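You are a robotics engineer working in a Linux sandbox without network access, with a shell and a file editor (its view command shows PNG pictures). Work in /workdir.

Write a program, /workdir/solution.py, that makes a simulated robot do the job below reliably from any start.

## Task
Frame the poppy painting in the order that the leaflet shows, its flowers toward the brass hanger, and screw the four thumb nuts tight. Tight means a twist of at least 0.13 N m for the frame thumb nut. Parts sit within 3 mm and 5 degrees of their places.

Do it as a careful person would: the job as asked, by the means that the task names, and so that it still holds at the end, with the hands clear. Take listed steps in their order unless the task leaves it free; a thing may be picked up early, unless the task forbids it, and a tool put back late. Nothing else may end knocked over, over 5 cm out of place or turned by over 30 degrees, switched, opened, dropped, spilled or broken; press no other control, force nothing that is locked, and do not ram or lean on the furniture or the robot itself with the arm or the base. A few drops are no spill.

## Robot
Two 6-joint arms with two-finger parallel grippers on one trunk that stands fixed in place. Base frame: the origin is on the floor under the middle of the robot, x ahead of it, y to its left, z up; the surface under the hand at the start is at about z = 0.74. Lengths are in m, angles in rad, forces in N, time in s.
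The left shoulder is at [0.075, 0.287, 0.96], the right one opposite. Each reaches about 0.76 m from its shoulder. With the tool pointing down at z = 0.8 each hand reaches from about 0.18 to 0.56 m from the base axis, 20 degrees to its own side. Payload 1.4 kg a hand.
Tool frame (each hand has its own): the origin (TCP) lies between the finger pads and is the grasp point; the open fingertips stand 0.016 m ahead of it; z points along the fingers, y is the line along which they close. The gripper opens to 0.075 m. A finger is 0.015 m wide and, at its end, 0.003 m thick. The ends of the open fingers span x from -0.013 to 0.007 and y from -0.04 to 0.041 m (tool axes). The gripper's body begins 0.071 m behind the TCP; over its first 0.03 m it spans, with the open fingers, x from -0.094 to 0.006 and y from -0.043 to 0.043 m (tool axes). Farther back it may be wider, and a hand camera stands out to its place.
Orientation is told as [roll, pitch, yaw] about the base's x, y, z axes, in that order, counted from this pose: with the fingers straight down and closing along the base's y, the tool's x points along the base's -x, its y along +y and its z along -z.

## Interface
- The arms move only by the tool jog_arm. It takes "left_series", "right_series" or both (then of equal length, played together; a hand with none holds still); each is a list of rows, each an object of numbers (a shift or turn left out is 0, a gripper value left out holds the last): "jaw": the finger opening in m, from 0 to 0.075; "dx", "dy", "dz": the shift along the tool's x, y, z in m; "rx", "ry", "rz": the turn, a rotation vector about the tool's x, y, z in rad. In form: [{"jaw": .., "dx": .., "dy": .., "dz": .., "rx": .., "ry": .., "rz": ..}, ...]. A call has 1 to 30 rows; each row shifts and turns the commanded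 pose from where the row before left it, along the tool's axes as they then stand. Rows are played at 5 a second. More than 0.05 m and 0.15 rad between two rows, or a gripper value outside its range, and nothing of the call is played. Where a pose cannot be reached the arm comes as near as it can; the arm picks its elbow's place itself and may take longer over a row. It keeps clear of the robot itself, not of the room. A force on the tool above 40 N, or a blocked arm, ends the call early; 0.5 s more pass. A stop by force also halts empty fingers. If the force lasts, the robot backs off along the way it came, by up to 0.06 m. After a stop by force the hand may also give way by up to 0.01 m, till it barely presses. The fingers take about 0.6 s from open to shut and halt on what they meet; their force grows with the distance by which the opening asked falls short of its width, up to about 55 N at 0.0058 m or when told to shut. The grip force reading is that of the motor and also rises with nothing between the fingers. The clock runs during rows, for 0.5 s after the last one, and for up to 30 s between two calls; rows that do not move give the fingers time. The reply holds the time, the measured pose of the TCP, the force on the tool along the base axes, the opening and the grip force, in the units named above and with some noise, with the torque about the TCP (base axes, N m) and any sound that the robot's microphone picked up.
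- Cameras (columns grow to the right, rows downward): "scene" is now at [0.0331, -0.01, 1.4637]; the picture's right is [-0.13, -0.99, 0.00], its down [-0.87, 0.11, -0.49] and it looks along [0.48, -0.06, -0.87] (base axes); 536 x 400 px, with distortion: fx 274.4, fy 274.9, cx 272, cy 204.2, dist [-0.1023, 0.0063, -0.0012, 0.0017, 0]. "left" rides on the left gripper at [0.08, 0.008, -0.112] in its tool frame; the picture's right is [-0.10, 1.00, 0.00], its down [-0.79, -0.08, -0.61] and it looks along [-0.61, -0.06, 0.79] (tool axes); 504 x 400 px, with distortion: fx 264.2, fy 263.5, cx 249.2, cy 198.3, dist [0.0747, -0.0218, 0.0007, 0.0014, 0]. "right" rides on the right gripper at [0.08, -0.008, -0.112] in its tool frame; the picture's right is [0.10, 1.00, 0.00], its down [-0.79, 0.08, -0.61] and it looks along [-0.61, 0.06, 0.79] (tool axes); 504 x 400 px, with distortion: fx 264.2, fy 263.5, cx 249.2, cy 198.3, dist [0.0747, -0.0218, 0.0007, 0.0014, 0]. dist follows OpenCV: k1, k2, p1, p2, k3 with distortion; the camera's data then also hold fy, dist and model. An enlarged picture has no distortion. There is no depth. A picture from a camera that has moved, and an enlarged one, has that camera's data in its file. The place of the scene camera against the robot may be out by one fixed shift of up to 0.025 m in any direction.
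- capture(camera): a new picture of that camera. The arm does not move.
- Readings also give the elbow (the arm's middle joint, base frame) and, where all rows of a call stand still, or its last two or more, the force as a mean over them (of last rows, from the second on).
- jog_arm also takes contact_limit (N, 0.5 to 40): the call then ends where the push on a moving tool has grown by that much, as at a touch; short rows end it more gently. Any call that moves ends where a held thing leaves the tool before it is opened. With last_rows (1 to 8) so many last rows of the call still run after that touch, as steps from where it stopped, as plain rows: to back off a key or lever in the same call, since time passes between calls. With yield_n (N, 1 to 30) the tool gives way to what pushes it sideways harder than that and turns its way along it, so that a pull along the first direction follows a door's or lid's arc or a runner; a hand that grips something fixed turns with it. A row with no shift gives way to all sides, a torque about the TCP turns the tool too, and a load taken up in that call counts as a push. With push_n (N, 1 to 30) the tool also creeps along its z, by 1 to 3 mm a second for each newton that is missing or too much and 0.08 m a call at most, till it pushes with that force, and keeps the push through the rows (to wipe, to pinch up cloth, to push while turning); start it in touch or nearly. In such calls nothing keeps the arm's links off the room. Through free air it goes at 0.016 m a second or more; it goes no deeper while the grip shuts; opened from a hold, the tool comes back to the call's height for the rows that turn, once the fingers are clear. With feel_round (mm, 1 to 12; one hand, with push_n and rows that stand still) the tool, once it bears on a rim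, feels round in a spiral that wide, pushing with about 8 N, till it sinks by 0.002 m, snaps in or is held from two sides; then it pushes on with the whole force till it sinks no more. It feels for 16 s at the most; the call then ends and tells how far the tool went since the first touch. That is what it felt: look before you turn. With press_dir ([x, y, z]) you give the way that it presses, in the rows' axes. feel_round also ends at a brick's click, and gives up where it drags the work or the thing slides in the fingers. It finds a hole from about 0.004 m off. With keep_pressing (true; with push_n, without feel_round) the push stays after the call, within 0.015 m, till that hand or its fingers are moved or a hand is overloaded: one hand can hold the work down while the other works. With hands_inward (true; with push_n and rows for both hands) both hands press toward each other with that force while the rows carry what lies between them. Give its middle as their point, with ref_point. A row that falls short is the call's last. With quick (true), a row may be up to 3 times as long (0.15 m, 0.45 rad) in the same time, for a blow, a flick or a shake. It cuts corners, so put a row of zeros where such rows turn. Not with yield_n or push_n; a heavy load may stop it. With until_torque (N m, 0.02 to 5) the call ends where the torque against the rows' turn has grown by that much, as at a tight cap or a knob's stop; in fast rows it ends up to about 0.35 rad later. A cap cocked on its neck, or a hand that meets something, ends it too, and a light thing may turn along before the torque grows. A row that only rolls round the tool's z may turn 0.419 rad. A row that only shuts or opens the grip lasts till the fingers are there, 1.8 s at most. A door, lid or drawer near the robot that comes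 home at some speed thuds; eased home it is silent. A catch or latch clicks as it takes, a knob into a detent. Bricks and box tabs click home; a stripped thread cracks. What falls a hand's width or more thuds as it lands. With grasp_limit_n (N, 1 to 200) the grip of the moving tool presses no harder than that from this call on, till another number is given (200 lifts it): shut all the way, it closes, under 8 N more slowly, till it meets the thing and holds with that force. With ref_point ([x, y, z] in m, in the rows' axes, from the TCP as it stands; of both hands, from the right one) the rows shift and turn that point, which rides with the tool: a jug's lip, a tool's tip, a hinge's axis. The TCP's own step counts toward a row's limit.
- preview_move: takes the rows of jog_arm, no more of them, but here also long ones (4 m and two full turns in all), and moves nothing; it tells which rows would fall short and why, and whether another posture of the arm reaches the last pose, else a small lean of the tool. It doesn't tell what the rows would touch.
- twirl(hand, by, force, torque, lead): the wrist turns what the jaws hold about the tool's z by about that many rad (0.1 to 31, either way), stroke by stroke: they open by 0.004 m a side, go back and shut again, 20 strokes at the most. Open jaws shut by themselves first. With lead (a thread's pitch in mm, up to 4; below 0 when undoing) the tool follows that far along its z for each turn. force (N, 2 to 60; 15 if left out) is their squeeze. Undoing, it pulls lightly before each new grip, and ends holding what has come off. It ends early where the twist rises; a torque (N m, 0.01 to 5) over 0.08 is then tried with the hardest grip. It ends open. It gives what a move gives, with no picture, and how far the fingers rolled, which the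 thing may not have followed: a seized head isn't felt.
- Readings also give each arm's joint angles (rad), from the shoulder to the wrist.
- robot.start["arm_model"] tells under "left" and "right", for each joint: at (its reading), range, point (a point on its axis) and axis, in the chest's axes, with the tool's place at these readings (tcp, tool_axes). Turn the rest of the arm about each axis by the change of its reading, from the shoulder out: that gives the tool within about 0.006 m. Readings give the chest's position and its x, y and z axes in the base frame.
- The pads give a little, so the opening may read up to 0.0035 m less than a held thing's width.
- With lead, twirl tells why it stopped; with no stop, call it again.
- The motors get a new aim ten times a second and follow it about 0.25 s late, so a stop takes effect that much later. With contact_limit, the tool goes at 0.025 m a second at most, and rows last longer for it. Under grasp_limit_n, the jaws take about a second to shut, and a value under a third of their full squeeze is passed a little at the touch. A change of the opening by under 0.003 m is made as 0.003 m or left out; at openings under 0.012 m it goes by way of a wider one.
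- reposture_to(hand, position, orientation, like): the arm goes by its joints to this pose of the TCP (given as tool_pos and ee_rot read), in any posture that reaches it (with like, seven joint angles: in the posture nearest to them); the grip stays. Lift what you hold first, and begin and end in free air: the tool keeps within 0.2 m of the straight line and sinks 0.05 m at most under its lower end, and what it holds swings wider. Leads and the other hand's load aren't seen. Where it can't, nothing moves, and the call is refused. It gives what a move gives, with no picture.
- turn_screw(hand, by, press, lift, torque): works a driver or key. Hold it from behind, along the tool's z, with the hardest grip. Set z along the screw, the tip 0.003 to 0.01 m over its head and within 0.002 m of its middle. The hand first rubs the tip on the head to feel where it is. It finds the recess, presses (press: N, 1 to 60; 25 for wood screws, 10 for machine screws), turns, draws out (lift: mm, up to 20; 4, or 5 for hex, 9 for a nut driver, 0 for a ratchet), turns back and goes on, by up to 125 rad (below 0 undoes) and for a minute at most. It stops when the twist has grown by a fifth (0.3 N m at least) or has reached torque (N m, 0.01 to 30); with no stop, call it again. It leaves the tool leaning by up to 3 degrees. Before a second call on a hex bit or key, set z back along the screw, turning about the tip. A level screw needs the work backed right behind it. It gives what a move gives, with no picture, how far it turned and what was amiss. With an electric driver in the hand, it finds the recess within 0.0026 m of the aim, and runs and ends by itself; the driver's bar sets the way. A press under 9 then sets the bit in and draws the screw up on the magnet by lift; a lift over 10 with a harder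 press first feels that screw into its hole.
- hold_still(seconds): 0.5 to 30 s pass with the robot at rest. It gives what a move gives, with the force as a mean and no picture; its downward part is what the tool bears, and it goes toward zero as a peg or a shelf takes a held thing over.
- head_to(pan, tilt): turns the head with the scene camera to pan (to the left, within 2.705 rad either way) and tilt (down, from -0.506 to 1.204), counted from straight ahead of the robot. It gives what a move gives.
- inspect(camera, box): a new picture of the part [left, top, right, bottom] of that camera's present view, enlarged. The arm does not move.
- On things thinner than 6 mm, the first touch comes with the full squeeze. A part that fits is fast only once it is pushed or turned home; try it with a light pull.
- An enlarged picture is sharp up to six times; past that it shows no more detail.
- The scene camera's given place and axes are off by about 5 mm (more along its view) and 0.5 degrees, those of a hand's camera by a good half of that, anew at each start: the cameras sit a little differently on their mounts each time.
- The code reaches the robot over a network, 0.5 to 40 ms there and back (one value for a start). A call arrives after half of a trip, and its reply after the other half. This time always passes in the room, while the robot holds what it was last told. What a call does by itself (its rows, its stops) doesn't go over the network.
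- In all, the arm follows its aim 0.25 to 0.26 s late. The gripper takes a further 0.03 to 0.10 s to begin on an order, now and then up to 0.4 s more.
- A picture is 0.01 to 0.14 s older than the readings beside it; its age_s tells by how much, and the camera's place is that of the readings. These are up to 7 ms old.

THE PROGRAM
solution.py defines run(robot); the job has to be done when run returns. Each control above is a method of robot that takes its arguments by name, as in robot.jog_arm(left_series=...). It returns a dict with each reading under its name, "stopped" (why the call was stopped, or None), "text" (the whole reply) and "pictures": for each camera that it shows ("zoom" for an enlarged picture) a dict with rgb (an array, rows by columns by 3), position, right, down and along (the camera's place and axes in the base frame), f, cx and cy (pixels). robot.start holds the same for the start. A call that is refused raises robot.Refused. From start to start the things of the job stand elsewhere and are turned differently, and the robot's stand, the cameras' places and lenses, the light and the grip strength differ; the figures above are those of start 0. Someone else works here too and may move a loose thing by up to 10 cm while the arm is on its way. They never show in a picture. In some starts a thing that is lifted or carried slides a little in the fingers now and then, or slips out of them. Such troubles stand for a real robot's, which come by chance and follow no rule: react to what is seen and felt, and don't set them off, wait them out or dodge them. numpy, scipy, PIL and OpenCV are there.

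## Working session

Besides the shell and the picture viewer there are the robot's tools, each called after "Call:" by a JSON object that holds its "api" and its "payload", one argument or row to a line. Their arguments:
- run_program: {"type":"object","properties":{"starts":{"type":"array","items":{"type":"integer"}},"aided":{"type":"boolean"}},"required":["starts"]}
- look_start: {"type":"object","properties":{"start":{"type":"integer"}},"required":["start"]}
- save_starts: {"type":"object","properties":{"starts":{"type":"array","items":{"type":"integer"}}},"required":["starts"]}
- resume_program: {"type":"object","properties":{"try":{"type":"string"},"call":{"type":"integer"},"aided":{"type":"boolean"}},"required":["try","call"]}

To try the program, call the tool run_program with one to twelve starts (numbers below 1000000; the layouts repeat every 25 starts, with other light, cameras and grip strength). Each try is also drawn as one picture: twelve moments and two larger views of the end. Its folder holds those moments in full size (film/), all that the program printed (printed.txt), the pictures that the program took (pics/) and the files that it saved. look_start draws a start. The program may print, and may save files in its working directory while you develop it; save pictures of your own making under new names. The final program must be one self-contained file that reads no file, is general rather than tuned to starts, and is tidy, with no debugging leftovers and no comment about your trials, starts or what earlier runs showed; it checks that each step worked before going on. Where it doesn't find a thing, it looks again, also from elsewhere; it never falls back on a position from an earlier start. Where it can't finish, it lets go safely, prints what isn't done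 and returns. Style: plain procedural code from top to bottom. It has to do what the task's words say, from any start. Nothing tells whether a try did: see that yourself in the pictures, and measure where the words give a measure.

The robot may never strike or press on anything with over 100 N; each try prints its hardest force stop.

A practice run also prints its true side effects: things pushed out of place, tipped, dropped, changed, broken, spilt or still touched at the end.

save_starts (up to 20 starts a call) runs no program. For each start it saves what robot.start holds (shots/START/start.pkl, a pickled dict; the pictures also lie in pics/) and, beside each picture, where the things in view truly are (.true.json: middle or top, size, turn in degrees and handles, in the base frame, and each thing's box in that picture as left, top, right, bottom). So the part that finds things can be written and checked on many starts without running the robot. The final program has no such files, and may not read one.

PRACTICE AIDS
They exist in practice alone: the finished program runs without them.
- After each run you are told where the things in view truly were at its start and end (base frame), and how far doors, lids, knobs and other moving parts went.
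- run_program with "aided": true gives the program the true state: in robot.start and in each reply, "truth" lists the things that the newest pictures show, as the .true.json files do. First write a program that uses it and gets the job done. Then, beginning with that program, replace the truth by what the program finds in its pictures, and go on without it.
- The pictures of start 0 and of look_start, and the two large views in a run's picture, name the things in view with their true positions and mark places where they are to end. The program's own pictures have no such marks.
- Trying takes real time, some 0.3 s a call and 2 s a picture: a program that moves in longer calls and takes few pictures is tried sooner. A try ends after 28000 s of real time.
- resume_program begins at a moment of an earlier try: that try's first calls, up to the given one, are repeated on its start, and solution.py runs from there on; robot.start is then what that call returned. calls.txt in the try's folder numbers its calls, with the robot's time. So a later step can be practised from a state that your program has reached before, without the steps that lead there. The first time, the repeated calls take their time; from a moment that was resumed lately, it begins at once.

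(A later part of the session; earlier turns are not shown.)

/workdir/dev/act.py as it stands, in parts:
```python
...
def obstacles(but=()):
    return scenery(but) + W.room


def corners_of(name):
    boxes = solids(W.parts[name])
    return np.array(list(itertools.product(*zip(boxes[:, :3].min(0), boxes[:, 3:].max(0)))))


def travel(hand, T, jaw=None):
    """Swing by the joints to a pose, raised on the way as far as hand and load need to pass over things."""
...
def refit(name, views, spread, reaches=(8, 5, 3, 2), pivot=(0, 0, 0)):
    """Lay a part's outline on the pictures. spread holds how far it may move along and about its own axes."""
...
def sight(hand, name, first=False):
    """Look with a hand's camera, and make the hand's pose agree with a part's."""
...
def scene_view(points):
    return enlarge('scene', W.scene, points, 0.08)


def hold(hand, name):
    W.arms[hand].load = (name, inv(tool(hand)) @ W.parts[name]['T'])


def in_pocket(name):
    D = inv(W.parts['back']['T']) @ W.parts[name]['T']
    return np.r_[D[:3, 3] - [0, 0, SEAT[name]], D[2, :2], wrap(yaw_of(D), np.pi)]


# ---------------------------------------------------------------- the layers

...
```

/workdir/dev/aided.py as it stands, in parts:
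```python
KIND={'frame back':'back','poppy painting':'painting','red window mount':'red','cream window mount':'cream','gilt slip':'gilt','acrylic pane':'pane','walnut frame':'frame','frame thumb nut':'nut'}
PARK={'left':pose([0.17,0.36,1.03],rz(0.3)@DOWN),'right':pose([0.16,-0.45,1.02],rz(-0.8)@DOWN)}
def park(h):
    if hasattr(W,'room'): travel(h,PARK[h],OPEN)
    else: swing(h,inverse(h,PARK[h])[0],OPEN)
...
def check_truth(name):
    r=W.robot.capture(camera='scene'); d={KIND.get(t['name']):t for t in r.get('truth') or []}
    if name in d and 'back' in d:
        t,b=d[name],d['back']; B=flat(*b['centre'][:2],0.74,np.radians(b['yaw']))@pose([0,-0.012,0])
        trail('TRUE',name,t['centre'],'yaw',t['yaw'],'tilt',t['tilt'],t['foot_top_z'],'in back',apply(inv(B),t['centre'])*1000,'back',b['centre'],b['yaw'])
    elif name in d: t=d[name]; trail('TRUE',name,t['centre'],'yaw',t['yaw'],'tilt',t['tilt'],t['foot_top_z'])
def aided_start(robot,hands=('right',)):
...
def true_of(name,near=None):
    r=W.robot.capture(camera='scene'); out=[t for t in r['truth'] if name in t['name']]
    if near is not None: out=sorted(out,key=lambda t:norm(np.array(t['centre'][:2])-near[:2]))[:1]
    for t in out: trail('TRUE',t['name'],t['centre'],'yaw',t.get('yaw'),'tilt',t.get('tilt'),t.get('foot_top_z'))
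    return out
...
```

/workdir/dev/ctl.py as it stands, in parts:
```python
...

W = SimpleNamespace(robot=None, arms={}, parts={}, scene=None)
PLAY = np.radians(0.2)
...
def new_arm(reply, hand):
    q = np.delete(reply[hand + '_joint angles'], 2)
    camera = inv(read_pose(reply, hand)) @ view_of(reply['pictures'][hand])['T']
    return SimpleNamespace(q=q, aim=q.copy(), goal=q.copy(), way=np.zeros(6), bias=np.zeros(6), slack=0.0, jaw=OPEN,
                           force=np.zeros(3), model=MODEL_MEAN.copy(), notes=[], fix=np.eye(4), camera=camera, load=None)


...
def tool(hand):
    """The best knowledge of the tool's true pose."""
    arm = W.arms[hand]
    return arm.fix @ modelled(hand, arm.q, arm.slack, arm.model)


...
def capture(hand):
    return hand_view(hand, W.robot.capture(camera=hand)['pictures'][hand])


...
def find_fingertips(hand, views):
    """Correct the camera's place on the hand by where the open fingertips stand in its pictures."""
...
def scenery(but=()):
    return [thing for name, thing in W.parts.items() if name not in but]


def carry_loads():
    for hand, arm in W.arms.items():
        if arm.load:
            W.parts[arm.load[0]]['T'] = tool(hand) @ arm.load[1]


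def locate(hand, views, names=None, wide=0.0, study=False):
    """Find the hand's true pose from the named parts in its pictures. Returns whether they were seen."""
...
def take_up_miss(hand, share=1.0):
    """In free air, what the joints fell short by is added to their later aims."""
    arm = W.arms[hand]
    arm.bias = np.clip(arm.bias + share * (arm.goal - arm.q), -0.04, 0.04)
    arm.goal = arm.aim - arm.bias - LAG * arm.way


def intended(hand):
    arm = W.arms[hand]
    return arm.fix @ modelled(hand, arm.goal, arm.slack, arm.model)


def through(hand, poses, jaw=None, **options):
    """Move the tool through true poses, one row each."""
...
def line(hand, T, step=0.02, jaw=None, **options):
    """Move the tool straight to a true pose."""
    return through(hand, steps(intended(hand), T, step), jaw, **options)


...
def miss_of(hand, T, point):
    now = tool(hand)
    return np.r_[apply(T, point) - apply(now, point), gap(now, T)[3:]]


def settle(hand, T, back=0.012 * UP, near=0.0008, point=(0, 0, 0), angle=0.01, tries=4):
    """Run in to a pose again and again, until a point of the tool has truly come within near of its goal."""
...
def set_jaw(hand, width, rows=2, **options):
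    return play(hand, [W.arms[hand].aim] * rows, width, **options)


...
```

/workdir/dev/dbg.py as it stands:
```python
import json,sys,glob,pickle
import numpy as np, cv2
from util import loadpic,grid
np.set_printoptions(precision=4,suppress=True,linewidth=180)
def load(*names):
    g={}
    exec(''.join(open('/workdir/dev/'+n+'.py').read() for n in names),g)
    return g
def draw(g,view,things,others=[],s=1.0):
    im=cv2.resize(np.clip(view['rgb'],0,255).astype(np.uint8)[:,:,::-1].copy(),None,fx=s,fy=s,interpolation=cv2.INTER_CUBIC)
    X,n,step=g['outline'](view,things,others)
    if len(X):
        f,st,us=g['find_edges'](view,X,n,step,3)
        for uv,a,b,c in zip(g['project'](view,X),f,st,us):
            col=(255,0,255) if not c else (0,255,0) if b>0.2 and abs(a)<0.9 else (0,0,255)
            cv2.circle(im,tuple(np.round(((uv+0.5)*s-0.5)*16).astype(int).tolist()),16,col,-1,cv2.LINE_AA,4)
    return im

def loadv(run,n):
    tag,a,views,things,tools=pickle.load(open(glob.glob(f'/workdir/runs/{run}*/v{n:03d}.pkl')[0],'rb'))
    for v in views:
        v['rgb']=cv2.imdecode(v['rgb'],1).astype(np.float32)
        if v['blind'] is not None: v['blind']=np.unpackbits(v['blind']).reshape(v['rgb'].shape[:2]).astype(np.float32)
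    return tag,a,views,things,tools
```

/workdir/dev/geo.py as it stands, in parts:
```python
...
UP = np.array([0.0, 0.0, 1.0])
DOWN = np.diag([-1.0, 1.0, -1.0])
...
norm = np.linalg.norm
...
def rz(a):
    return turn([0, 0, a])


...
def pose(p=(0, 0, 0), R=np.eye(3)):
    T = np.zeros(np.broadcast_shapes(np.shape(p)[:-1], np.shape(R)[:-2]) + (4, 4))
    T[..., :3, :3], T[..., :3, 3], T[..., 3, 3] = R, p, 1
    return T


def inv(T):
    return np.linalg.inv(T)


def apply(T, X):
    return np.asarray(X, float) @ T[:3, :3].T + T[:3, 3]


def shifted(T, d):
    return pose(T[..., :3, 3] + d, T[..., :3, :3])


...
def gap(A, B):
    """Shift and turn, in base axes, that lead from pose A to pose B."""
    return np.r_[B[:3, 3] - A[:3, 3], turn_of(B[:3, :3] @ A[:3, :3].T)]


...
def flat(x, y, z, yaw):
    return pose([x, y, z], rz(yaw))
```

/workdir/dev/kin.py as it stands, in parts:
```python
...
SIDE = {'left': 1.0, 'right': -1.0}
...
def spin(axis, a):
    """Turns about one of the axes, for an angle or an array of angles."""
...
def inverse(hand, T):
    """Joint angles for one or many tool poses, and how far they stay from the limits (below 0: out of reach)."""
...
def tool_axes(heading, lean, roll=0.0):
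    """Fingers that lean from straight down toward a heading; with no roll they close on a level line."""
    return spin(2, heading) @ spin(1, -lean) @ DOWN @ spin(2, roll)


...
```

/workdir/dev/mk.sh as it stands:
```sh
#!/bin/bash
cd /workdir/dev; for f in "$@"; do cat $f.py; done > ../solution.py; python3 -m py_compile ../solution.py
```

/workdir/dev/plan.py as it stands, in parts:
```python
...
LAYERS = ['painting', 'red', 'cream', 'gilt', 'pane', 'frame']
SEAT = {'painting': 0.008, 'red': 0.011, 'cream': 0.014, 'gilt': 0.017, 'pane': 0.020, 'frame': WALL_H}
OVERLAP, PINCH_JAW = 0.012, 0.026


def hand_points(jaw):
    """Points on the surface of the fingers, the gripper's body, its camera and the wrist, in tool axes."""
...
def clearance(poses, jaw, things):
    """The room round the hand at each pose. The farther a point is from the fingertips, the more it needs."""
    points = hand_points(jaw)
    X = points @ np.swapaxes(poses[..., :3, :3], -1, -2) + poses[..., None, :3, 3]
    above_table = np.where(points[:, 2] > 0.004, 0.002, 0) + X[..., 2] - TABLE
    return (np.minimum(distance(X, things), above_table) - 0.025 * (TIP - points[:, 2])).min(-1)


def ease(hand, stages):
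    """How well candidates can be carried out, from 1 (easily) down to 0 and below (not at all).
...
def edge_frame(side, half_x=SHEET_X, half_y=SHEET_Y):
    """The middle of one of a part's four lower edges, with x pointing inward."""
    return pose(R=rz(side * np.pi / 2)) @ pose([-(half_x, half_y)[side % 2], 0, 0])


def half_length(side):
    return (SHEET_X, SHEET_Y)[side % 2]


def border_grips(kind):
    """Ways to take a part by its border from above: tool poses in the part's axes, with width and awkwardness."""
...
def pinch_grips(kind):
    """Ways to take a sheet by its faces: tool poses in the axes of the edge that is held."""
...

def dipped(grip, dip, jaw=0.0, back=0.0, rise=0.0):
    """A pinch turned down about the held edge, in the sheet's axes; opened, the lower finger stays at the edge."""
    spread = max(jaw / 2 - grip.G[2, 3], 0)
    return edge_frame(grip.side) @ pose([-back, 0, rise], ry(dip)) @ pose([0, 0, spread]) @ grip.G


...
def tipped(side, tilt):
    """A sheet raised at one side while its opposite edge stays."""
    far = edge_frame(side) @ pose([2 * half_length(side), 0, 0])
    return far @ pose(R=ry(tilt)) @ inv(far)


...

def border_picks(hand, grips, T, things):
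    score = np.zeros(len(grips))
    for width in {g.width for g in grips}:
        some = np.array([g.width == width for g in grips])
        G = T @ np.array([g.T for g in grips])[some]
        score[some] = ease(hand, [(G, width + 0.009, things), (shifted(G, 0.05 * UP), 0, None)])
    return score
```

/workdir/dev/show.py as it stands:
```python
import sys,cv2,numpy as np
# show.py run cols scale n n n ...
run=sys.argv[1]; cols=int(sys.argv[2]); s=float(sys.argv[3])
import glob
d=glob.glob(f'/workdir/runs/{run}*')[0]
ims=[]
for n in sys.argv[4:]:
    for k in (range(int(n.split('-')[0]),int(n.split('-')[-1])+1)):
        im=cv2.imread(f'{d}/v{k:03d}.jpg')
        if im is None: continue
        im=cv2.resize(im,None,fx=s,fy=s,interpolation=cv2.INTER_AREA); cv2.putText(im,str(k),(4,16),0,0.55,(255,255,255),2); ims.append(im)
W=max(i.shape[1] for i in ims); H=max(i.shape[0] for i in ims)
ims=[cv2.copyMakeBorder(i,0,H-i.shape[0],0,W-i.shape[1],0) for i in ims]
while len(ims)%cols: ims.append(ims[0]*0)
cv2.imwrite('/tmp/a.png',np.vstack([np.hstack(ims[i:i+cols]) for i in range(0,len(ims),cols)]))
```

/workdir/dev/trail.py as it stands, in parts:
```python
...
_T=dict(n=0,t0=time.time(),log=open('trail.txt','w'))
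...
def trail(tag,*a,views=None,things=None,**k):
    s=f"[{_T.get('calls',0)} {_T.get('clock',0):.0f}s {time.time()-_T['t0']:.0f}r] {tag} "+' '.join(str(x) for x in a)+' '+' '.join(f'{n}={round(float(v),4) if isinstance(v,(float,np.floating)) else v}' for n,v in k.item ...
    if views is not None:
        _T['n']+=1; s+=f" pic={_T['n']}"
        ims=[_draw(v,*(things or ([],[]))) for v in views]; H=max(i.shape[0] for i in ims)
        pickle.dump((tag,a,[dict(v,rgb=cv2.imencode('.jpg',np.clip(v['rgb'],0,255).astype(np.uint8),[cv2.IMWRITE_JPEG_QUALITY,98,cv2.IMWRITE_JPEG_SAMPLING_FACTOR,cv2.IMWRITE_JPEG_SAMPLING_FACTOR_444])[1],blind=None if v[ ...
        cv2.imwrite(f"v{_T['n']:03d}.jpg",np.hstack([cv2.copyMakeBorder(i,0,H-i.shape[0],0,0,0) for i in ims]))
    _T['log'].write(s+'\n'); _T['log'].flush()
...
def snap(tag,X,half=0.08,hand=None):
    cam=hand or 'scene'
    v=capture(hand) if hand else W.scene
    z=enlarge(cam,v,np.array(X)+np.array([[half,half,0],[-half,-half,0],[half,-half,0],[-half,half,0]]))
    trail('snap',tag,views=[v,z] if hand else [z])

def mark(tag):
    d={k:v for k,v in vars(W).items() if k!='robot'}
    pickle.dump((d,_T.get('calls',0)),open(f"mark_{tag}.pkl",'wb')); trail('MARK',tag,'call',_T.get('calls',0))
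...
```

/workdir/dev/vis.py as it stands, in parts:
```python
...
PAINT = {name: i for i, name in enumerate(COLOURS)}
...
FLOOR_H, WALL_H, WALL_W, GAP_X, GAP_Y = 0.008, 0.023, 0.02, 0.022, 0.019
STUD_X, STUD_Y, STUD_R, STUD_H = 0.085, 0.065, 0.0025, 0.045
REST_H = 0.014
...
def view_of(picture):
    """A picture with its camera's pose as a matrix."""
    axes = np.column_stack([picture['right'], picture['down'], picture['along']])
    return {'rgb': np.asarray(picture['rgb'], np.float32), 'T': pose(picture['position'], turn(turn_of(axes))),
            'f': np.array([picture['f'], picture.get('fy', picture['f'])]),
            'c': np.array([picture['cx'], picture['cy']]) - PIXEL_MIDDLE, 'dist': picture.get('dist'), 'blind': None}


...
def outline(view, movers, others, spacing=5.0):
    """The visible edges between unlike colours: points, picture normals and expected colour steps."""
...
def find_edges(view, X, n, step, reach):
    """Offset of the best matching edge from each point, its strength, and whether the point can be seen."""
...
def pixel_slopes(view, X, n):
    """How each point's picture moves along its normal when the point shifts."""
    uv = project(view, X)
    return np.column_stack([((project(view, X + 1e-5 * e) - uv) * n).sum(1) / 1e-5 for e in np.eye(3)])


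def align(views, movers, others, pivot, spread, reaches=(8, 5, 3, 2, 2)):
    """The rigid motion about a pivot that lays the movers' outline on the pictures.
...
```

```bash
cd /workdir/dev; grep -E "tips|model" ../runs/020_start*/trail.txt | cut -c1-200; grep locate ../runs/020_start21/trail.txt | awk '{print $5,$6,$7,$NF}' | tr '\n' ';' | cut -c1-2500; cat > t10.py <<'E'
from dbg import *
g=load('geo','kin','vis'); globals().update(g)
# fit dimensions: every distinct |coordinate| of the blocks is a parameter; every picture has its own pose
data={}
for run in ('020_start21','020_start30'):
    for f in sorted(glob.glob(f'../runs/{run}/v*.pkl')):
        tag,a,views,things,tools=loadv(run,int(f[-7:-4]))
        if len(views)==2: data.setdefault(things[0][0]['kind'],[]).append((run,views,things))
for kind,items in data.items():
    th=items[0][2][0][0]; B=th['blocks'].copy(); rods=th['rods'].copy()
    dims=sorted({(k,round(abs(v),5)) for b in B if b[6]!=PAINT['unsure'] for k in range(3) for v in (b[k],b[k+3]) if k<2 or v>0})
    if kind=='back': dims+=[(0,STUD_X),(1,STUD_Y)]
    for use in ((1,),(0,)):
      N=np.zeros((len(dims),)*2); r=np.zeros(len(dims))
      for run,views,things in items:
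        t=things[0][0]; v=views[use[0]]
        M=align([v],[t],things[1],t['T'][:3,3],[.003]*3+[.02]*3,(4,3))[0]; t=dict(t,T=M@t['T'])
        X,n,step=outline(v,[t],things[1],3); f,st,us=find_edges(v,X,n,step,4); gpx=pixel_slopes(v,X,n)
        L=apply(inv(t['T']),X); gl=gpx@t['T'][:3,:3]
        onrod=(np.hypot(abs(L[:,0])-STUD_X,abs(L[:,1])-STUD_Y)<0.003)&(kind=='back')
        D=np.column_stack([gl[:,k]*np.sign(L[:,k])*(onrod if d in(STUD_X,STUD_Y) and kind=='back' else (abs(abs(L[:,k])-d)<2e-5)&~onrod) for k,d in dims])
        P=np.hstack([gpx,np.cross(X-t['T'][:3,3],gpx)]); w=(st>0.25)*us/(1+(f/1.5)**2)**2
        H=P.T@(P*w[:,None])+np.eye(6)*1e-3; K=np.linalg.solve(H,P.T@(D*w[:,None])); Dp=D-P@K
        N+=Dp.T@(Dp*w[:,None]); r+=Dp.T@(w*f)
      pr=np.array([1e10 if (k==0 and d==max(x for j,x in dims if j==0)) else 1e5 for k,d in dims]) if kind!='back' else np.array([1e10 if (k,d)==(0,STUD_X) else 1e5 for k,d in dims])
      x=np.linalg.solve(N+np.diag(pr),r); sd=np.sqrt(np.diag(np.linalg.inv(N+np.diag(pr))))*0.5
      print(kind,len(items),'zoom' if use[0] else 'wide',' '.join(f"{'xyz'[k]}{d*1000:.1f}:{a*1000:+.2f}({s*1000:.2f})" for (k,d),a,s in zip(dims,x,sd)))
E
python3 t10.py; python3 show.py 020_start21 2 0.8 10 14 22 28 34 42
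```

```text
../runs/020_start21/trail.txt:[17 23s 14r] tips left [ 0.59  1.32 -5.93] 
../runs/020_start21/trail.txt:[17 23s 16r] model [ 0.05 -0.89 -0.04 -1.01  0.58 -3.  ] [ 1.15  2.15  2.42 11.89 -3.86 -3.95 -1.95  2.11 -5.66  3.61] 
../runs/020_start21/trail.txt:[30 46s 27r] tips right [ 1.71 -1.57 -6.22] 
../runs/020_start21/trail.txt:[30 46s 29r] model [ 0.27 -0.88  0.23 -2.39  1.3   2.57] [ 1.28  2.84 -3.54 11.74 -6.55  0.64  1.5  -2.17 -3.99  3.41] 
../runs/020_start30/trail.txt:[17 23s 14r] tips left [-2.12 -3.39 -1.49] 
../runs/020_start30/trail.txt:[17 23s 16r] model [-0.24 -0.86  0.42  4.23  0.81 -3.77] [ 1.49  2.51  5.08 13.4  21.72 -6.47 -2.17 -2.69 -4.48  3.67] 
../runs/020_start30/trail.txt:[30 45s 27r] tips right [-1.57 -3.85 -3.91] 
../runs/020_start30/trail.txt:[30 45s 28r] model [ 0.38 -0.8  -0.02 -1.11  1.8   1.3 ] [ 1.38  2.4   1.49 13.84 -3.04  1.7   0.   -2.87 -5.49  3.91] 
left share=0.9018 count=259 pic=1;left share=0.8944 count=311 pic=2;left share=0.9335 count=393 pic=3;left share=0.9302 count=83 pic=4;right share=0.9437 count=202 pic=5;right share=0.7686 count=284 pic=6;right share=0.9485 count=370 pic=7;right share=0.9478 count=111 pic=8;right share=0.8164 count=382 pic=9;right share=0.8179 count=583 pic=10;right share=0.6974 count=350 pic=11;right share=0.7778 count=438 pic=12;right share=0.9052 count=316 pic=13;right share=0.8634 count=515 pic=14;right share=0.8698 count=296 pic=15;right share=0.7957 count=514 pic=16;right share=0.7441 count=353 pic=17;right share=0.7524 count=472 pic=18;right share=0.8285 count=408 pic=19;right share=0.8933 count=615 pic=20;right share=0.8443 count=350 pic=21;right share=0.9369 count=493 pic=22;right share=0.8218 count=312 pic=23;right share=0.8934 count=506 pic=24;right share=0.6799 count=397 pic=25;right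 share=0.5617 count=337 pic=26;right share=0.9139 count=370 pic=27;right share=0.9507 count=600 pic=28;right share=0.9386 count=324 pic=29;right share=0.9805 count=605 pic=30;right share=0.9034 count=351 pic=31;right share=0.8754 count=500 pic=32;right share=0.9429 count=298 pic=33;right share=0.9725 count=532 pic=34;right share=0.8045 count=356 pic=35;right share=0.8918 count=552 pic=36;right share=0.8974 count=276 pic=37;right share=1.0 count=316 pic=38;right share=0.8289 count=384 pic=39;right share=0.9946 count=368 pic=40;right share=0.9211 count=247 pic=41;right share=0.9586 count=348 pic=42;left share=0.959 count=187 pic=43;left share=0.9415 count=452 pic=44;left share=0.9559 count=133 pic=45;left share=0.9572 count=449 pic=46;left share=0.8347 count=204 pic=47;left share=0.8211 count=385 pic=48;left share=0.9272 count=384 pic=49;left share=0.9816 count=426 pic=50;left share=0.8407 count=291 pic=51;left share=0.8318 count=450 pic=52;left share=0.979 count=281 pic=53;left share=0.9754 count=557 pic=54;left share=0.8462 count=297 pic=55;left share=0.8982 count=538 pic=56;left share=0.8915 count=310 pic=57;left share=0.8443 count=469 pic=58;left share=0.8075 count=352 pic=59;left share=0.7701 count=372 pic=60;left share=0.819 count=357 pic=61;left share=0.7685 count=509 pic=62;left share=0.8203 count=251 pic=63;left share=0.7964 count=486 pic=64;left share=0.7937 count=301 pic=65;left share=0.8153 count=512 pic=66;
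back 21 zoom x22.0:+0.12(0.01) x76.0:-0.18(0.02) x96.0:-0.11(0.01) y19.0:+0.17(0.01) y56.0:-0.11(0.02) y76.0:-0.11(0.01) z8.0:-0.35(0.03) z23.0:-0.31(0.03) x85.0:+0.00(0.00) y65.0:+0.01(0.01)
back 21 wide x22.0:+0.04(0.02) x76.0:-0.30(0.03) x96.0:-0.07(0.02) y19.0:+0.12(0.02) y56.0:-0.20(0.02) y76.0:-0.06(0.02) z8.0:-0.40(0.04) z23.0:-0.29(0.04) x85.0:+0.00(0.00) y65.0:+0.04(0.02)
red 6 zoom x54.0:-0.10(0.01) x75.0:+0.00(0.00) y35.0:-0.06(0.02) y55.0:-0.02(0.02) z3.0:-0.00(1.58)
red 6 wide x54.0:+0.06(0.03) x75.0:+0.00(0.00) y35.0:-0.08(0.05) y55.0:-0.10(0.06) z3.0:-0.00(1.58)
cream 5 zoom x58.0:+0.22(0.01) x75.0:-0.00(0.00) y39.0:+0.13(0.01) y55.0:+0.01(0.01) z3.0:+0.00(1.58)
cream 5 wide x58.0:+0.23(0.03) x75.0:-0.00(0.00) y39.0:+0.09(0.03) y55.0:-0.08(0.03) z3.0:+0.00(1.58)
gilt 6 zoom x64.0:-0.01(0.01) x75.0:-0.00(0.00) y44.0:+0.02(0.01) y55.0:+0.04(0.02) z3.0:-0.00(1.58)
gilt 6 wide x64.0:-0.05(0.03) x75.0:-0.00(0.00) y44.0:+0.00(0.04) y55.0:+0.13(0.04) z3.0:-0.00(1.58)
painting 6 zoom x75.0:-0.00(0.00) y55.0:+0.16(0.02) z3.0:+0.00(1.58)
painting 6 wide x75.0:-0.00(0.00) y55.0:+0.06(0.07) z3.0:+0.00(1.58)
frame 6 zoom x68.0:-0.03(0.03) x96.0:-0.00(0.00) y48.0:+0.08(0.02) y76.0:+0.08(0.02) z12.0:-0.62(0.05)
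frame 6 wide x68.0:-0.23(0.04) x96.0:+0.00(0.00) y48.0:-0.25(0.05) y76.0:+0.05(0.04) z12.0:-0.73(0.11)
pane 6 zoom x73.5:-0.24(0.02) x75.0:+0.00(0.00) y53.5:-0.18(0.03) y55.0:+0.09(0.03) z2.0:+0.02(0.04)
pane 6 wide x73.5:-0.41(0.05) x75.0:+0.00(0.00) y53.5:-0.38(0.10) y55.0:+0.29(0.10) z2.0:+0.33(0.11)
```

View /tmp/a.png

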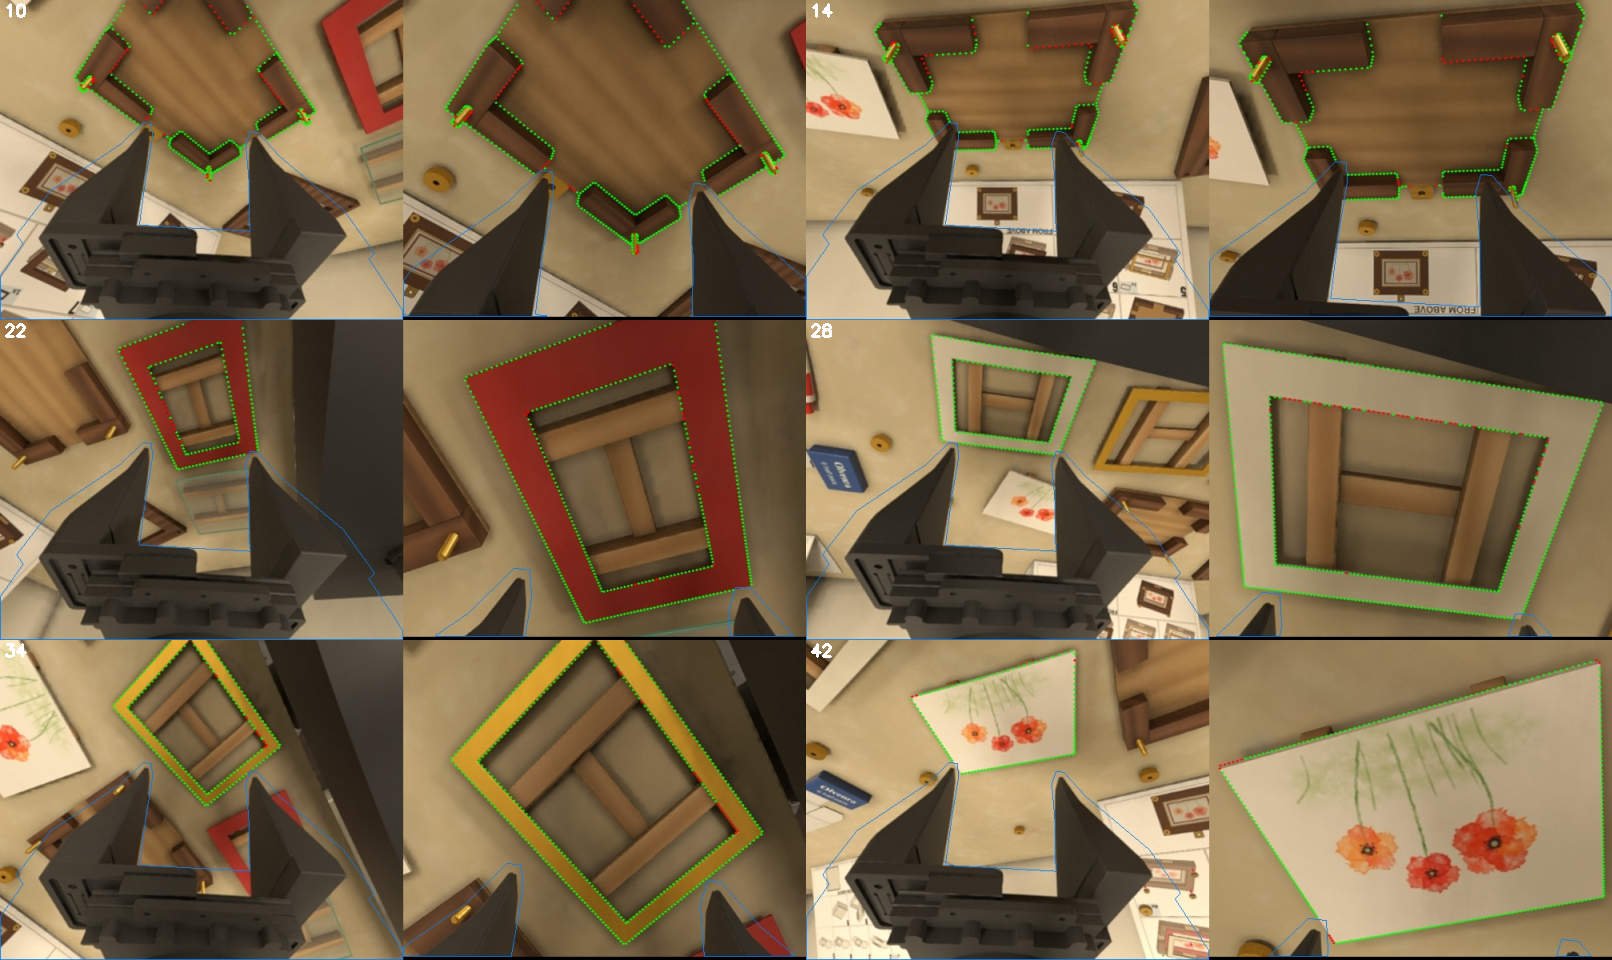

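```bash
cd /workdir/dev; cat > t11.py <<'E'
from dbg import *
g=load('geo','kin','vis','ctl'); out=[]
g['trail']=lambda tag,h,s: out.append(np.r_[h=='left',s]); globals().update(g)
for s in range(30):
    st=pickle.load(open(f'../shots/{s}/start.pkl','rb'))
    for h in SIDE:
        W.arms[h]=new_arm(st,h)
        try: find_fingertips(h,[view_of(st['pictures'][h])])
        except Exception as e: print(s,h,e)
o=np.array(out); o=o[norm(o[:,1:],axis=1)<14]; print(len(o))
for l in (0,1): k=o[:,0]==l; print(l,np.median(o[k,1:],0),o[k,1:].mean(0),o[k,1:].std(0))
print(np.round(o[:,3],1))
E
python3 t11.py
```

```text
51
0 [-0.9315 -0.121  -0.9154] [-0.7622  0.4199 -1.4436] [3.3398 2.2218 4.4209]
1 [-2.5036  0.2695 -0.1863] [-2.633   0.1141  0.6189] [3.9535 2.0491 4.768 ]
[ -0.6  -3.3   3.    0.4   0.4   1.7  -5.1  -5.1  -5.8  -2.1  -4.3   0.4   1.3   0.2  -9.2  -4.2   1.5  -2.6   1.1  10.4  -2.9   1.2  -8.8   8.6   2.6   6.7   4.2  -3.    2.5
  -6.4  -1.3  -1.7  -4.5   6.    3.4   1.2   5.7   0.2  -3.1  -0.5  -0.5 -11.2   9.3  -8.8   6.8  -0.2  -1.4  -2.4  -3.3   4.4  -3.4]
```

```bash
cd /workdir/dev; python3 - <<'E'
s=open('plan.py').read()
a=s.index('def dipped'); b=s.index('def border_picks')
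s=s[:a]+'''def tipped(side, tilt, roll=0.0):
    """A sheet raised at one side, and rolled, about a corner of its opposite edge."""
    corner = edge_frame(side) @ pose([2 * half_length(side), -np.sign(roll) * half_length(side + 1), 0])
    return corner @ pose(R=spin(0, roll) @ spin(1, tilt)) @ inv(corner)


def under_edge(grip, dip, jaw, tilt=0.0):
    """An open pinch, turned down by dip, whose lower finger bears the edge of a sheet that is tipped by tilt."""
    edge = edge_frame(grip.side)
    raised = (tipped(grip.side, tilt) @ edge)[:3, 3] - edge[:3, 3]
    return shifted(edge @ pose(R=spin(1, dip)) @ pose([0, 0, max(jaw / 2 - grip.G[2, 3], 0)]) @ grip.G, raised)


def scoop(grip, dip, back=0.0):
    """The open pinch with its lower fingertip just over the table, under the edge of a sheet on its rest."""
    T = under_edge(grip, dip, PINCH_JAW)
    low = apply(T, hand_points(PINCH_JAW)[:8])[:, 2].min()
    return shifted(T, UP * min(0.0015 - REST_H - low, 0) - back * edge_frame(grip.side)[:3, 0])


def best_of(score, angles, cost):
    best = (score - cost).argmax(1)
    return score[np.arange(len(score)), best], angles[best]


def pinch_picks(hand, grips, T, things):
    """For each grip, the ease of picking a sheet up, the dip to scoop with and the tilt to close at."""
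    low = T @ np.array([[scoop(g, dip) for dip in DIPS] for g in grips])
    out = shifted(low, -0.018 * (T @ np.array([edge_frame(g.side) for g in grips]))[:, None, :3, 0])
    high = T @ np.array([[tipped(g.side, tilt) @ g.T for tilt in TILTS] for g in grips])
    a, dips = best_of(ease(hand, [(low, PINCH_JAW, things), (out, PINCH_JAW, things), (shifted(out, 0.04 * UP), 0, None)]),
                      DIPS, 0.4 * DIPS)
    b, tilts = best_of(ease(hand, [(high, 0.013, things), (shifted(high, 0.04 * UP), 0, None)]), TILTS, 0.4 * TILTS)
    return np.minimum(a, b), dips, tilts


def letting_go(name, side):
    """The tilt at which the lower fingertip still clears the wall."""
    return np.arcsin((WALL_H + 0.008 - SEAT[name]) / (2 * half_length(side)))


def pinch_places(hand, name, grips, seat, things):
    """For each grip, the ease of laying a sheet in, the dip to let go with and the tilt to come in at."""
    low = seat @ np.array([[under_edge(g, dip, 0.02, letting_go(name, g.side)) for dip in DIPS[2:]] for g in grips])
    high = seat @ np.array([[tipped(g.side, tilt) @ g.T for tilt in TILTS] for g in grips])
    a, dips = best_of(ease(hand, [(low, 0.02, things), (low @ pose([0, 0, -0.025]), 0, None)]), DIPS[2:],
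                      0.4 * np.abs(DIPS[2:] - 0.78))
    b, tilts = best_of(ease(hand, [(shifted(high, -0.003 * UP), 0.013, things), (shifted(high, 0.04 * UP), 0, None)]),
                       TILTS, 0.4 * TILTS)
    return np.minimum(a, b), dips, tilts


'''+s[b:]
s=s.replace("OVERLAP, PINCH_JAW = 0.012, 0.026","OVERLAP, PINCH_JAW = 0.012, 0.026\nDIPS, TILTS = np.radians([28, 33, 38, 44, 50]), np.radians([14, 18, 22, 27, 33])")
open('plan.py','w').write(s)
s=open('act.py').read()
a=s.index('# ---------------------------------------------------------------- the layers')
s=s[:a]
open('act.py','w').write(s)
E
cat > lay.py <<'E'
# ---------------------------------------------------------------- the layers

PINCHED = ('painting', 'pane')


def choose(name, back):
    """The easiest way to bring a layer from where it lies into the back."""
    ways, T = [], W.parts[name]['T']
    there, here = obstacles([name] + LAYERS[:LAYERS.index(name)]), obstacles(LAYERS[:LAYERS.index(name) + 1] + ['back'])
    here.append(dict(W.parts['back'], T=back))
    grips = pinch_grips(name) if name in PINCHED else border_grips(name)
    for hand in SIDE:
        picks = pinch_picks(hand, grips, T, there) if name in PINCHED else [border_picks(hand, grips, T, there)]
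        able = np.nonzero(picks[0] > 0)[0]
        for flip in (0, np.pi)[:1 if name == 'painting' else 2] if len(able) else ():
            seat, some = flat(0, 0, SEAT[name], flip), [grips[k] for k in able]
            if name in PINCHED:
                places = pinch_places(hand, name, some, back @ seat, here)
            else:
                raised = np.array([back @ flat(0, 0, WALL_H + 0.002, flip) for _ in some])
                places = [border_picks(hand, some, raised[0], here)]
            for i, k in enumerate(able):
                way = SimpleNamespace(hand=hand, grip=grips[k], seat=seat, ease=min(picks[0][k], places[0][i]),
                                      pick=[a[k] for a in picks[1:]], place=[a[i] for a in places[1:]])
                way.score = way.ease - grips[k].cost - 0.2 * sum(way.pick + way.place[1:]) + 0.03 * (hand == W.last)
                ways.append(way)
    return max(ways, key=lambda way: way.score + 10 * (way.ease > 0), default=None)


def measure_load(hand, name, view, loose=False):
    """See how a held part sits in the fingers: a pinched sheet by the scene camera, others by the hand's own."""
    carry_loads()
    pivot = inv(W.arms[hand].load[1])[:3, 3]
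    if name in PINCHED:
        near = norm(W.parts[name]['T'][:2, 3] - W.parts['back']['T'][:2, 3]) < 0.05
        view = scene_view(np.vstack([apply(W.parts[n]['T'], corners_of(n)) for n in [name] + ['back'] * int(near)]))
        if near:
            motion = align([view], [W.parts['back']], scenery(['back']), W.parts['back']['T'][:3, 3],
                           [0.003, 0.003, 1e-5, 1e-5, 1e-5, 0.01], (8, 5, 3, 2))[0]
            view['T'] = inv(motion) @ view['T']
        share = refit(name, [view], [0.003, 0.003, 0.0003, 0.01, 0.01, 0.04], (14, 8, 5, 3, 2), pivot)
    else:
        share = refit(name, [view], np.array([0.002, 0.002, 0.002, 0.03, 0.03, 0.02]), (10, 6, 4, 3, 2), pivot)
    hold(hand, name)
    return share


def take_by_border(hand, name, grip, force):
    def over(height):
        return shifted(W.parts[name]['T'] @ grip.T, height * UP)

    travel(hand, over(0.045), grip.width + 0.009)
    sight(hand, name, True)
    settle(hand, over(0.012), near=0.003, tries=2)
    sight(hand, name)
    line(hand, over(0), 0.004)
    trail('at grip', miss_of(hand, over(0), (0, 0, 0)) * 1000)
    set_jaw(hand, 0.0, 6, grasp_limit_n=force)
    hold(hand, name)
    trail('jaw', W.arms[hand].jaw, _T['last'][hand + '_grip_force'])
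    line(hand, over(0.045), 0.01)
    measure_load(hand, name, capture(hand))


def pinch_path(grip, dip, tilt, low_tilt, low_jaw):
    """Poses and openings from an open pinch under a sheet's low edge up to where it lies flat between the fingers."""
    shares = np.linspace(0, 1, 11)
    jaws = low_jaw + shares * (0.013 - low_jaw)
    return np.array([under_edge(grip, dip + s * (tilt - dip), jaw, low_tilt + s * (tilt - low_tilt))
                     for s, jaw in zip(shares, jaws)]), jaws


def take_by_pinch(hand, name, way):
    arm, grip, (dip, tilt) = W.arms[hand], way.grip, way.pick

    def at(back, height=0.0):
        return shifted(W.parts[name]['T'] @ scoop(grip, dip, back), height * UP)

    travel(hand, at(0.018, 0.04), PINCH_JAW)
    sight(hand, name, True)
    line(hand, at(0.022, 0.008), 0.008)
    take_up_miss(hand, 0.7)
    sight(hand, name)
    line(hand, at(0.016), 0.003)
    line(hand, at(0), 0.004)
    sight(hand, name)
    trail('scooped', miss_of(hand, at(0), (0, 0, 0)) * 1000, arm.force)
    T = W.parts[name]['T']
    poses, jaws = pinch_path(grip, dip, tilt, 0.0, PINCH_JAW)
    through(hand, T @ poses, jaws)
    check_truth(name)
    set_jaw(hand, 0.0, 4, grasp_limit_n=30)
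    trail('closed', arm.jaw, _T['last'][hand + '_grip_force'], arm.force); check_truth(name)
    arm.load = (name, inv(grip.T))
    line(hand, shifted(intended(hand), 0.035 * UP), 0.01)
    measure_load(hand, name, None)
    trail('load', gap(np.eye(4), grip.T @ arm.load[1]) * 1000); true_of('rest', T[:3, 3])


def come_over(hand, name, sheet, point, back, near):
    """Bring the held part to a pose in the back's axes, until the cameras show a point of it near its goal."""
    arm = W.arms[hand]

    def goal():
        return W.parts['back']['T'] @ sheet @ inv(arm.load[1])

    travel(hand, shifted(goal(), (STUD_H + 0.025 - apply(sheet, point)[2]) * UP))
    measure_load(hand, name, sight(hand, 'back', True)[0])
    for _ in range(5):
        settle(hand, goal(), W.parts['back']['T'][:3, :3] @ back, 1.3 * near, apply(arm.load[1], point), 0.012, 3)
        measure_load(hand, name, sight(hand, 'back')[0])
        miss = miss_of(hand, goal(), apply(arm.load[1], point))
        trail('over', name, miss * 1000)
        if norm(miss[:3] * [1, 1, 0.5]) < near and abs(miss[5]) < 5 * near + 0.002:
            return miss
    return miss


def lay_in(hand, name, way):
    """Slide one corner of a sheet down into a corner of the pocket, which lines the back up with it, and let go."""
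    arm, side = W.arms[hand], way.grip.side
    edge = edge_frame(side)
    tilt = way.place[1] if name in PINCHED else 0.0045 / half_length(side)
    tool_x = (inv(edge) @ way.grip.T)[1, 0]
    sign = -1 if tool_x > 0 else 1
    sheet = way.seat @ tipped(side, tilt, sign * 0.0045 / half_length(side + 1))
    corner = apply(edge, [2 * half_length(side), -sign * half_length(side + 1), 0])
    inward = (way.seat @ edge)[:3, :3] @ [1, -sign, 0]
    start = shifted(sheet, -0.0035 * inward + (WALL_H + 0.004 - SEAT[name]) * UP)
    stroke = 0.0052 * inward - (0.004 + min(0.005, WALL_H + 0.0005 - SEAT[name])) * UP
    miss = come_over(hand, name, start, corner, -1.2 * stroke, 0.0013)
    mark(name + '_over')
    end = shifted(intended(hand), W.parts['back']['T'][:3, :3] @ stroke + 0.8 * miss[:3])
    line(hand, end, 0.003)
    trail('down', (apply(inv(W.parts['back']['T']) @ W.parts[name]['T'], corner) - apply(way.seat, corner)) * 1000, arm.force)
    check_truth(name)
    if name in PINCHED:
        poses, jaws = pinch_path(way.grip, way.place[0], tilt, letting_go(name, side), 0.02)
        poses = shifted(W.parts['back']['T'] @ way.seat @ poses @ inv(arm.load[1] @ way.grip.T), 0.001 * W.parts['back']['T'][:3, :3] @ inward)
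        set_jaw(hand, 0.013, 3)
        arm.load = None
        through(hand, poses[-2::-1], jaws[-2::-1])
        check_truth(name)
        line(hand, poses[0] @ pose([0, 0, -0.022]), 0.003)
    else:
        set_jaw(hand, way.grip.width + 0.007, 3)
        arm.load = None
    W.parts[name]['T'] = W.parts['back']['T'] @ way.seat
    line(hand, shifted(intended(hand), 0.04 * UP), 0.012)


def lay_on(hand, name, way):
    """Lower the frame over the studs."""
    arm = W.arms[hand]
    miss = come_over(hand, name, shifted(way.seat, (STUD_H + 0.003 - WALL_H) * UP), np.zeros(3), 0.012 * UP, 0.0007)
    mark(name + '_over')
    line(hand, shifted(intended(hand), [0, 0, miss[2] - 0.009]), 0.003)
    trail('down', in_pocket(name) * 1000, arm.force); check_truth(name)
    line(hand, shifted(intended(hand), [0, 0, WALL_H - STUD_H + 0.006]), 0.004)
    trail('down', in_pocket(name) * 1000, arm.force); check_truth(name)
    set_jaw(hand, way.grip.width + 0.007, 3)
    arm.load = None
    W.parts[name]['T'] = W.parts['back']['T'] @ way.seat
    line(hand, shifted(intended(hand), 0.05 * UP), 0.012)


def inspect_seat(hand, name):
    views = sight(hand, 'back')
    refit('back', views, [0.002, 0.002, 0, 0, 0, 0.02])
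    refit(name, views, [0.002, 0.002, 0.003, 0.05, 0.05, 0.02], (10, 6, 3, 2))
    trail('SEAT', name, in_pocket(name) * 1000)
    check_truth(name)
    snap('seat', W.parts['back']['T'][:3, 3], 0.085)
E
python3 - <<'E'
s=open('/workdir/dev/ctl.py').read()
s=s.replace("W = SimpleNamespace(robot=None, arms={}, parts={}, scene=None)","W = SimpleNamespace(robot=None, arms={}, parts={}, scene=None, last='right')")
open('/workdir/dev/ctl.py','w').write(s)
s=open('/workdir/dev/aided.py').read()
s=s.replace("PARK={'left':pose([0.17,0.36,1.03],rz(0.3)@DOWN),'right':pose([0.16,-0.45,1.02],rz(-0.8)@DOWN)}","PARK={'left':pose([0.21,0.35,1.0],tool_axes(0.3,0.25)),'right':pose([0.19,-0.47,1.0],tool_axes(-0.9,0.25))}")
open('/workdir/dev/aided.py','w').write(s)
E
cat > exp16.py <<'E'
def run(robot):
    aided_start(robot,('left','right')); mark('cal'); h='right'
    spots=[np.array([x,y,0.74]) for x in np.arange(.36,.5,.01) for y in np.arange(-.35,.0,.01)]
    for lean in (0,0.65):
        R=tool_axes(0.2,lean); low=(hand_points(0.02)@R.T)[:,2].min(); Ts=np.array([pose(p-low*UP+0.001*UP,R) for p in spots])
        sc=np.minimum(clearance(shifted(Ts,0.002*UP),0.035,obstacles()),inverse(h,Ts)[1]); T=Ts[sc.argmax()]
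        travel(h,shifted(T,0.04*UP),0.02); locate(h,[capture(h)],wide=0.06,study=True); line(h,shifted(T,-0.006*UP),0.005); locate(h,[capture(h)])
        trail('TOUCH',lean,(apply(tool(h),hand_points(0.02)[:8])[:,2]-0.74)*1000,W.arms[h].force); line(h,shifted(T,0.04*UP))
    for name in LAYERS:
        way=choose(name,W.parts['back']['T']); h=way.hand
        trail('WAY',name,h,way.ease,way.grip.side,np.degrees(way.pick+way.place),way.grip.cost)
        if h!=W.last: park(W.last)
        W.last=h
        if name in PINCHED: take_by_pinch(h,name,way)
        else: take_by_border(h,name,way.grip,40 if name=='frame' else 12)
        (lay_on if name=='frame' else lay_in)(h,name,way); inspect_seat(h,name)
        mark(name)
    park(W.last); mark('stack')
E
./mk.sh geo kin vis ctl plan act lay trail aided exp16; python3 -c "
from dbg import *
g=load('geo','kin'); globals().update(g)
print(inverse('left',pose([0.21,0.35,1.0],tool_axes(0.3,0.25))),inverse('right',pose([0.19,-0.47,1.0],tool_axes(-0.9,0.25))))"
```

```text
(array([-0.3215, -0.4959,  2.1012,  1.2864,  1.5655, -0.0209]), np.float64(0.24861717109118997)) (array([-0.9178, -0.2811,  1.9726,  1.2002,  1.5664, -0.0173]), np.float64(0.334797296008289))
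```

Call:
{"api": "run_program", "payload": {
  "starts": [24,5],
  "aided": true
}}

```text
start 24: the program ran to its end; ended at 311 s after 233 calls; force stops 0; side effects: none; picture: runs/021_start24/film.png
truly, at the start (base frame, m): frame back middle [0.494, -0.022, 0.763], turned -89.0 degrees; poppy painting middle [0.518, -0.281, 0.755], turned -91.0 degrees; red window mount middle [0.325, 0.062, 0.755], turned -88.0 degrees; cream window mount middle [0.33, -0.32, 0.755], turned -94.0 degrees; gilt slip middle [0.303, -0.121, 0.755], turned -76.0 degrees; acrylic pane middle [0.278, 0.232, 0.755], turned -88.0 degrees; walnut frame middle [0.537, 0.26, 0.746], turned -59.0 degrees; frame thumb nut middle [0.57, -0.169, 0.746], turned 73.0 degrees; frame thumb nut middle [0.525, -0.398, 0.746], turned 31.0 degrees; frame thumb nut middle [0.633, -0.003, 0.746], turned -169.0 degrees; frame thumb nut middle [0.441, -0.397, 0.746], turned -45.0 degrees; sheet rest middle [0.33, -0.32, 0.747], turned -94.0 degrees; sheet rest middle [0.278, 0.232, 0.747], turned -88.0 degrees; sheet rest middle [0.303, -0.121, 0.747], turned -76.0 degrees; sheet rest middle [0.518, -0.281, 0.747], turned -91.0 degrees; sheet rest middle [0.325, 0.062, 0.747], turned -88.0 degrees
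truly, at the end (base frame, m): frame back middle [0.494, -0.022, 0.763], turned -89.0 degrees; poppy painting middle [0.538, -0.281, 0.755], turned -92.0 degrees; red window mount middle [0.482, -0.023, 0.749], turned -89.0 degrees; cream window mount middle [0.491, -0.03, 0.765], turned -89.0 degrees; gilt slip middle [0.484, -0.024, 0.767], turned -88.0 degrees; acrylic pane middle [0.477, -0.011, 0.769], turned -87.0 degrees; walnut frame middle [0.482, -0.022, 0.777], turned -88.0 degrees; frame thumb nut middle [0.57, -0.169, 0.746], turned 73.0 degrees; frame thumb nut middle [0.525, -0.398, 0.746], turned 31.0 degrees; frame thumb nut middle [0.633, -0.003, 0.746], turned -169.0 degrees; frame thumb nut middle [0.441, -0.397, 0.746], turned -45.0 degrees; red tube middle [0.313, -0.539, 0.748], turned -5.0 degrees; sheet rest middle [0.278, 0.232, 0.747], turned -88.0 degrees; sheet rest middle [0.33, -0.32, 0.747], turned -94.0 degrees; white box right front ear middle [0.278, -0.652, 0.741], turned to -0.0 degrees (shut 90.0, open 0.0); white box inner wall middle [0.383, -0.6, 0.741], turned to -0.0 degrees (shut 90.0, open 0.0)
truly, parts that move: white box inner wall turns from 90 (shut) to 0 (open) degrees: -0 at the start, -0 to -0 on the way, -0 at the end; white box wall top turns from 90 (shut) to 0 (open) degrees: -0 at the start, -0 to -0 on the way, -0 at the end; white box right front ear turns from 90 (shut) to 0 (open) degrees: -0 at the start, -0 to -0 on the way, -0 at the end

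start 5: the program ran to its end; ended at 307 s after 219 calls; force stops 0; side effects: none; picture: runs/021_start5/film.png
truly, at the start (base frame, m): frame back middle [0.52, 0.101, 0.763], turned -96.0 degrees; poppy painting middle [0.491, -0.17, 0.755], turned -89.0 degrees; red window mount middle [0.33, 0.156, 0.755], turned -98.0 degrees; cream window mount middle [0.336, -0.22, 0.755], turned -89.0 degrees; gilt slip middle [0.336, -0.026, 0.755], turned -89.0 degrees; acrylic pane middle [0.335, 0.351, 0.755], turned -89.0 degrees; walnut frame middle [0.552, 0.381, 0.746], turned -22.0 degrees; frame thumb nut middle [0.598, -0.038, 0.746], turned -45.0 degrees; frame thumb nut middle [0.613, -0.25, 0.746], turned 163.0 degrees; frame thumb nut middle [0.486, -0.379, 0.746], turned 118.0 degrees; frame thumb nut middle [0.527, -0.3, 0.746], turned -100.0 degrees; sheet rest middle [0.33, 0.156, 0.747], turned -98.0 degrees; red tube middle [0.363, -0.439, 0.748], turned -5.0 degrees; sheet rest middle [0.335, 0.351, 0.747], turned -89.0 degrees; white box right front ear middle [0.328, -0.551, 0.741], turned to -0.0 degrees (shut 90.0, open 0.0); sheet rest middle [0.336, -0.026, 0.747], turned -89.0 degrees
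truly, at the end (base frame, m): frame back middle [0.52, 0.101, 0.763], turned -96.0 degrees; poppy painting middle [0.507, -0.17, 0.755], turned -90.0 degrees; red window mount middle [0.508, 0.102, 0.749], turned -96.0 degrees; cream window mount middle [0.509, 0.102, 0.759], turned -95.0 degrees; gilt slip middle [0.512, 0.107, 0.766], turned -95.0 degrees; acrylic pane middle [0.507, 0.109, 0.769], turned -95.0 degrees; walnut frame middle [0.511, 0.101, 0.791], turned -97.0 degrees; frame thumb nut middle [0.598, -0.038, 0.746], turned -45.0 degrees; frame thumb nut middle [0.613, -0.25, 0.746], turned 163.0 degrees; frame thumb nut middle [0.486, -0.379, 0.746], turned 118.0 degrees; frame thumb nut middle [0.527, -0.3, 0.746], turned -100.0 degrees; sheet rest middle [0.335, 0.351, 0.747], turned -89.0 degrees; white box right front ear middle [0.328, -0.551, 0.741], turned to -0.0 degrees (shut 90.0, open 0.0); red tube middle [0.363, -0.439, 0.748], turned -5.0 degrees; sheet rest middle [0.33, 0.156, 0.747], turned -98.0 degrees; white box right side middle [0.328, -0.653, 0.741], turned to -0.0 degrees (shut 90.0, open 0.0)
truly, parts that move: white box right front ear turns from 90 (shut) to 0 (open) degrees: -0 at the start, -0 to -0 on the way, -0 at the end; white box inner wall turns from 90 (shut) to 0 (open) degrees: -0 at the start, -0 to -0 on the way, -0 at the end; white box wall top turns from 90 (shut) to 0 (open) degrees: -0 at the start, -0 to -0 on the way, -0 at the end; white box right side turns from 90 (shut) to 0 (open) degrees: -0 at the start, -0 to -0 on the way, -0 at the end
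```

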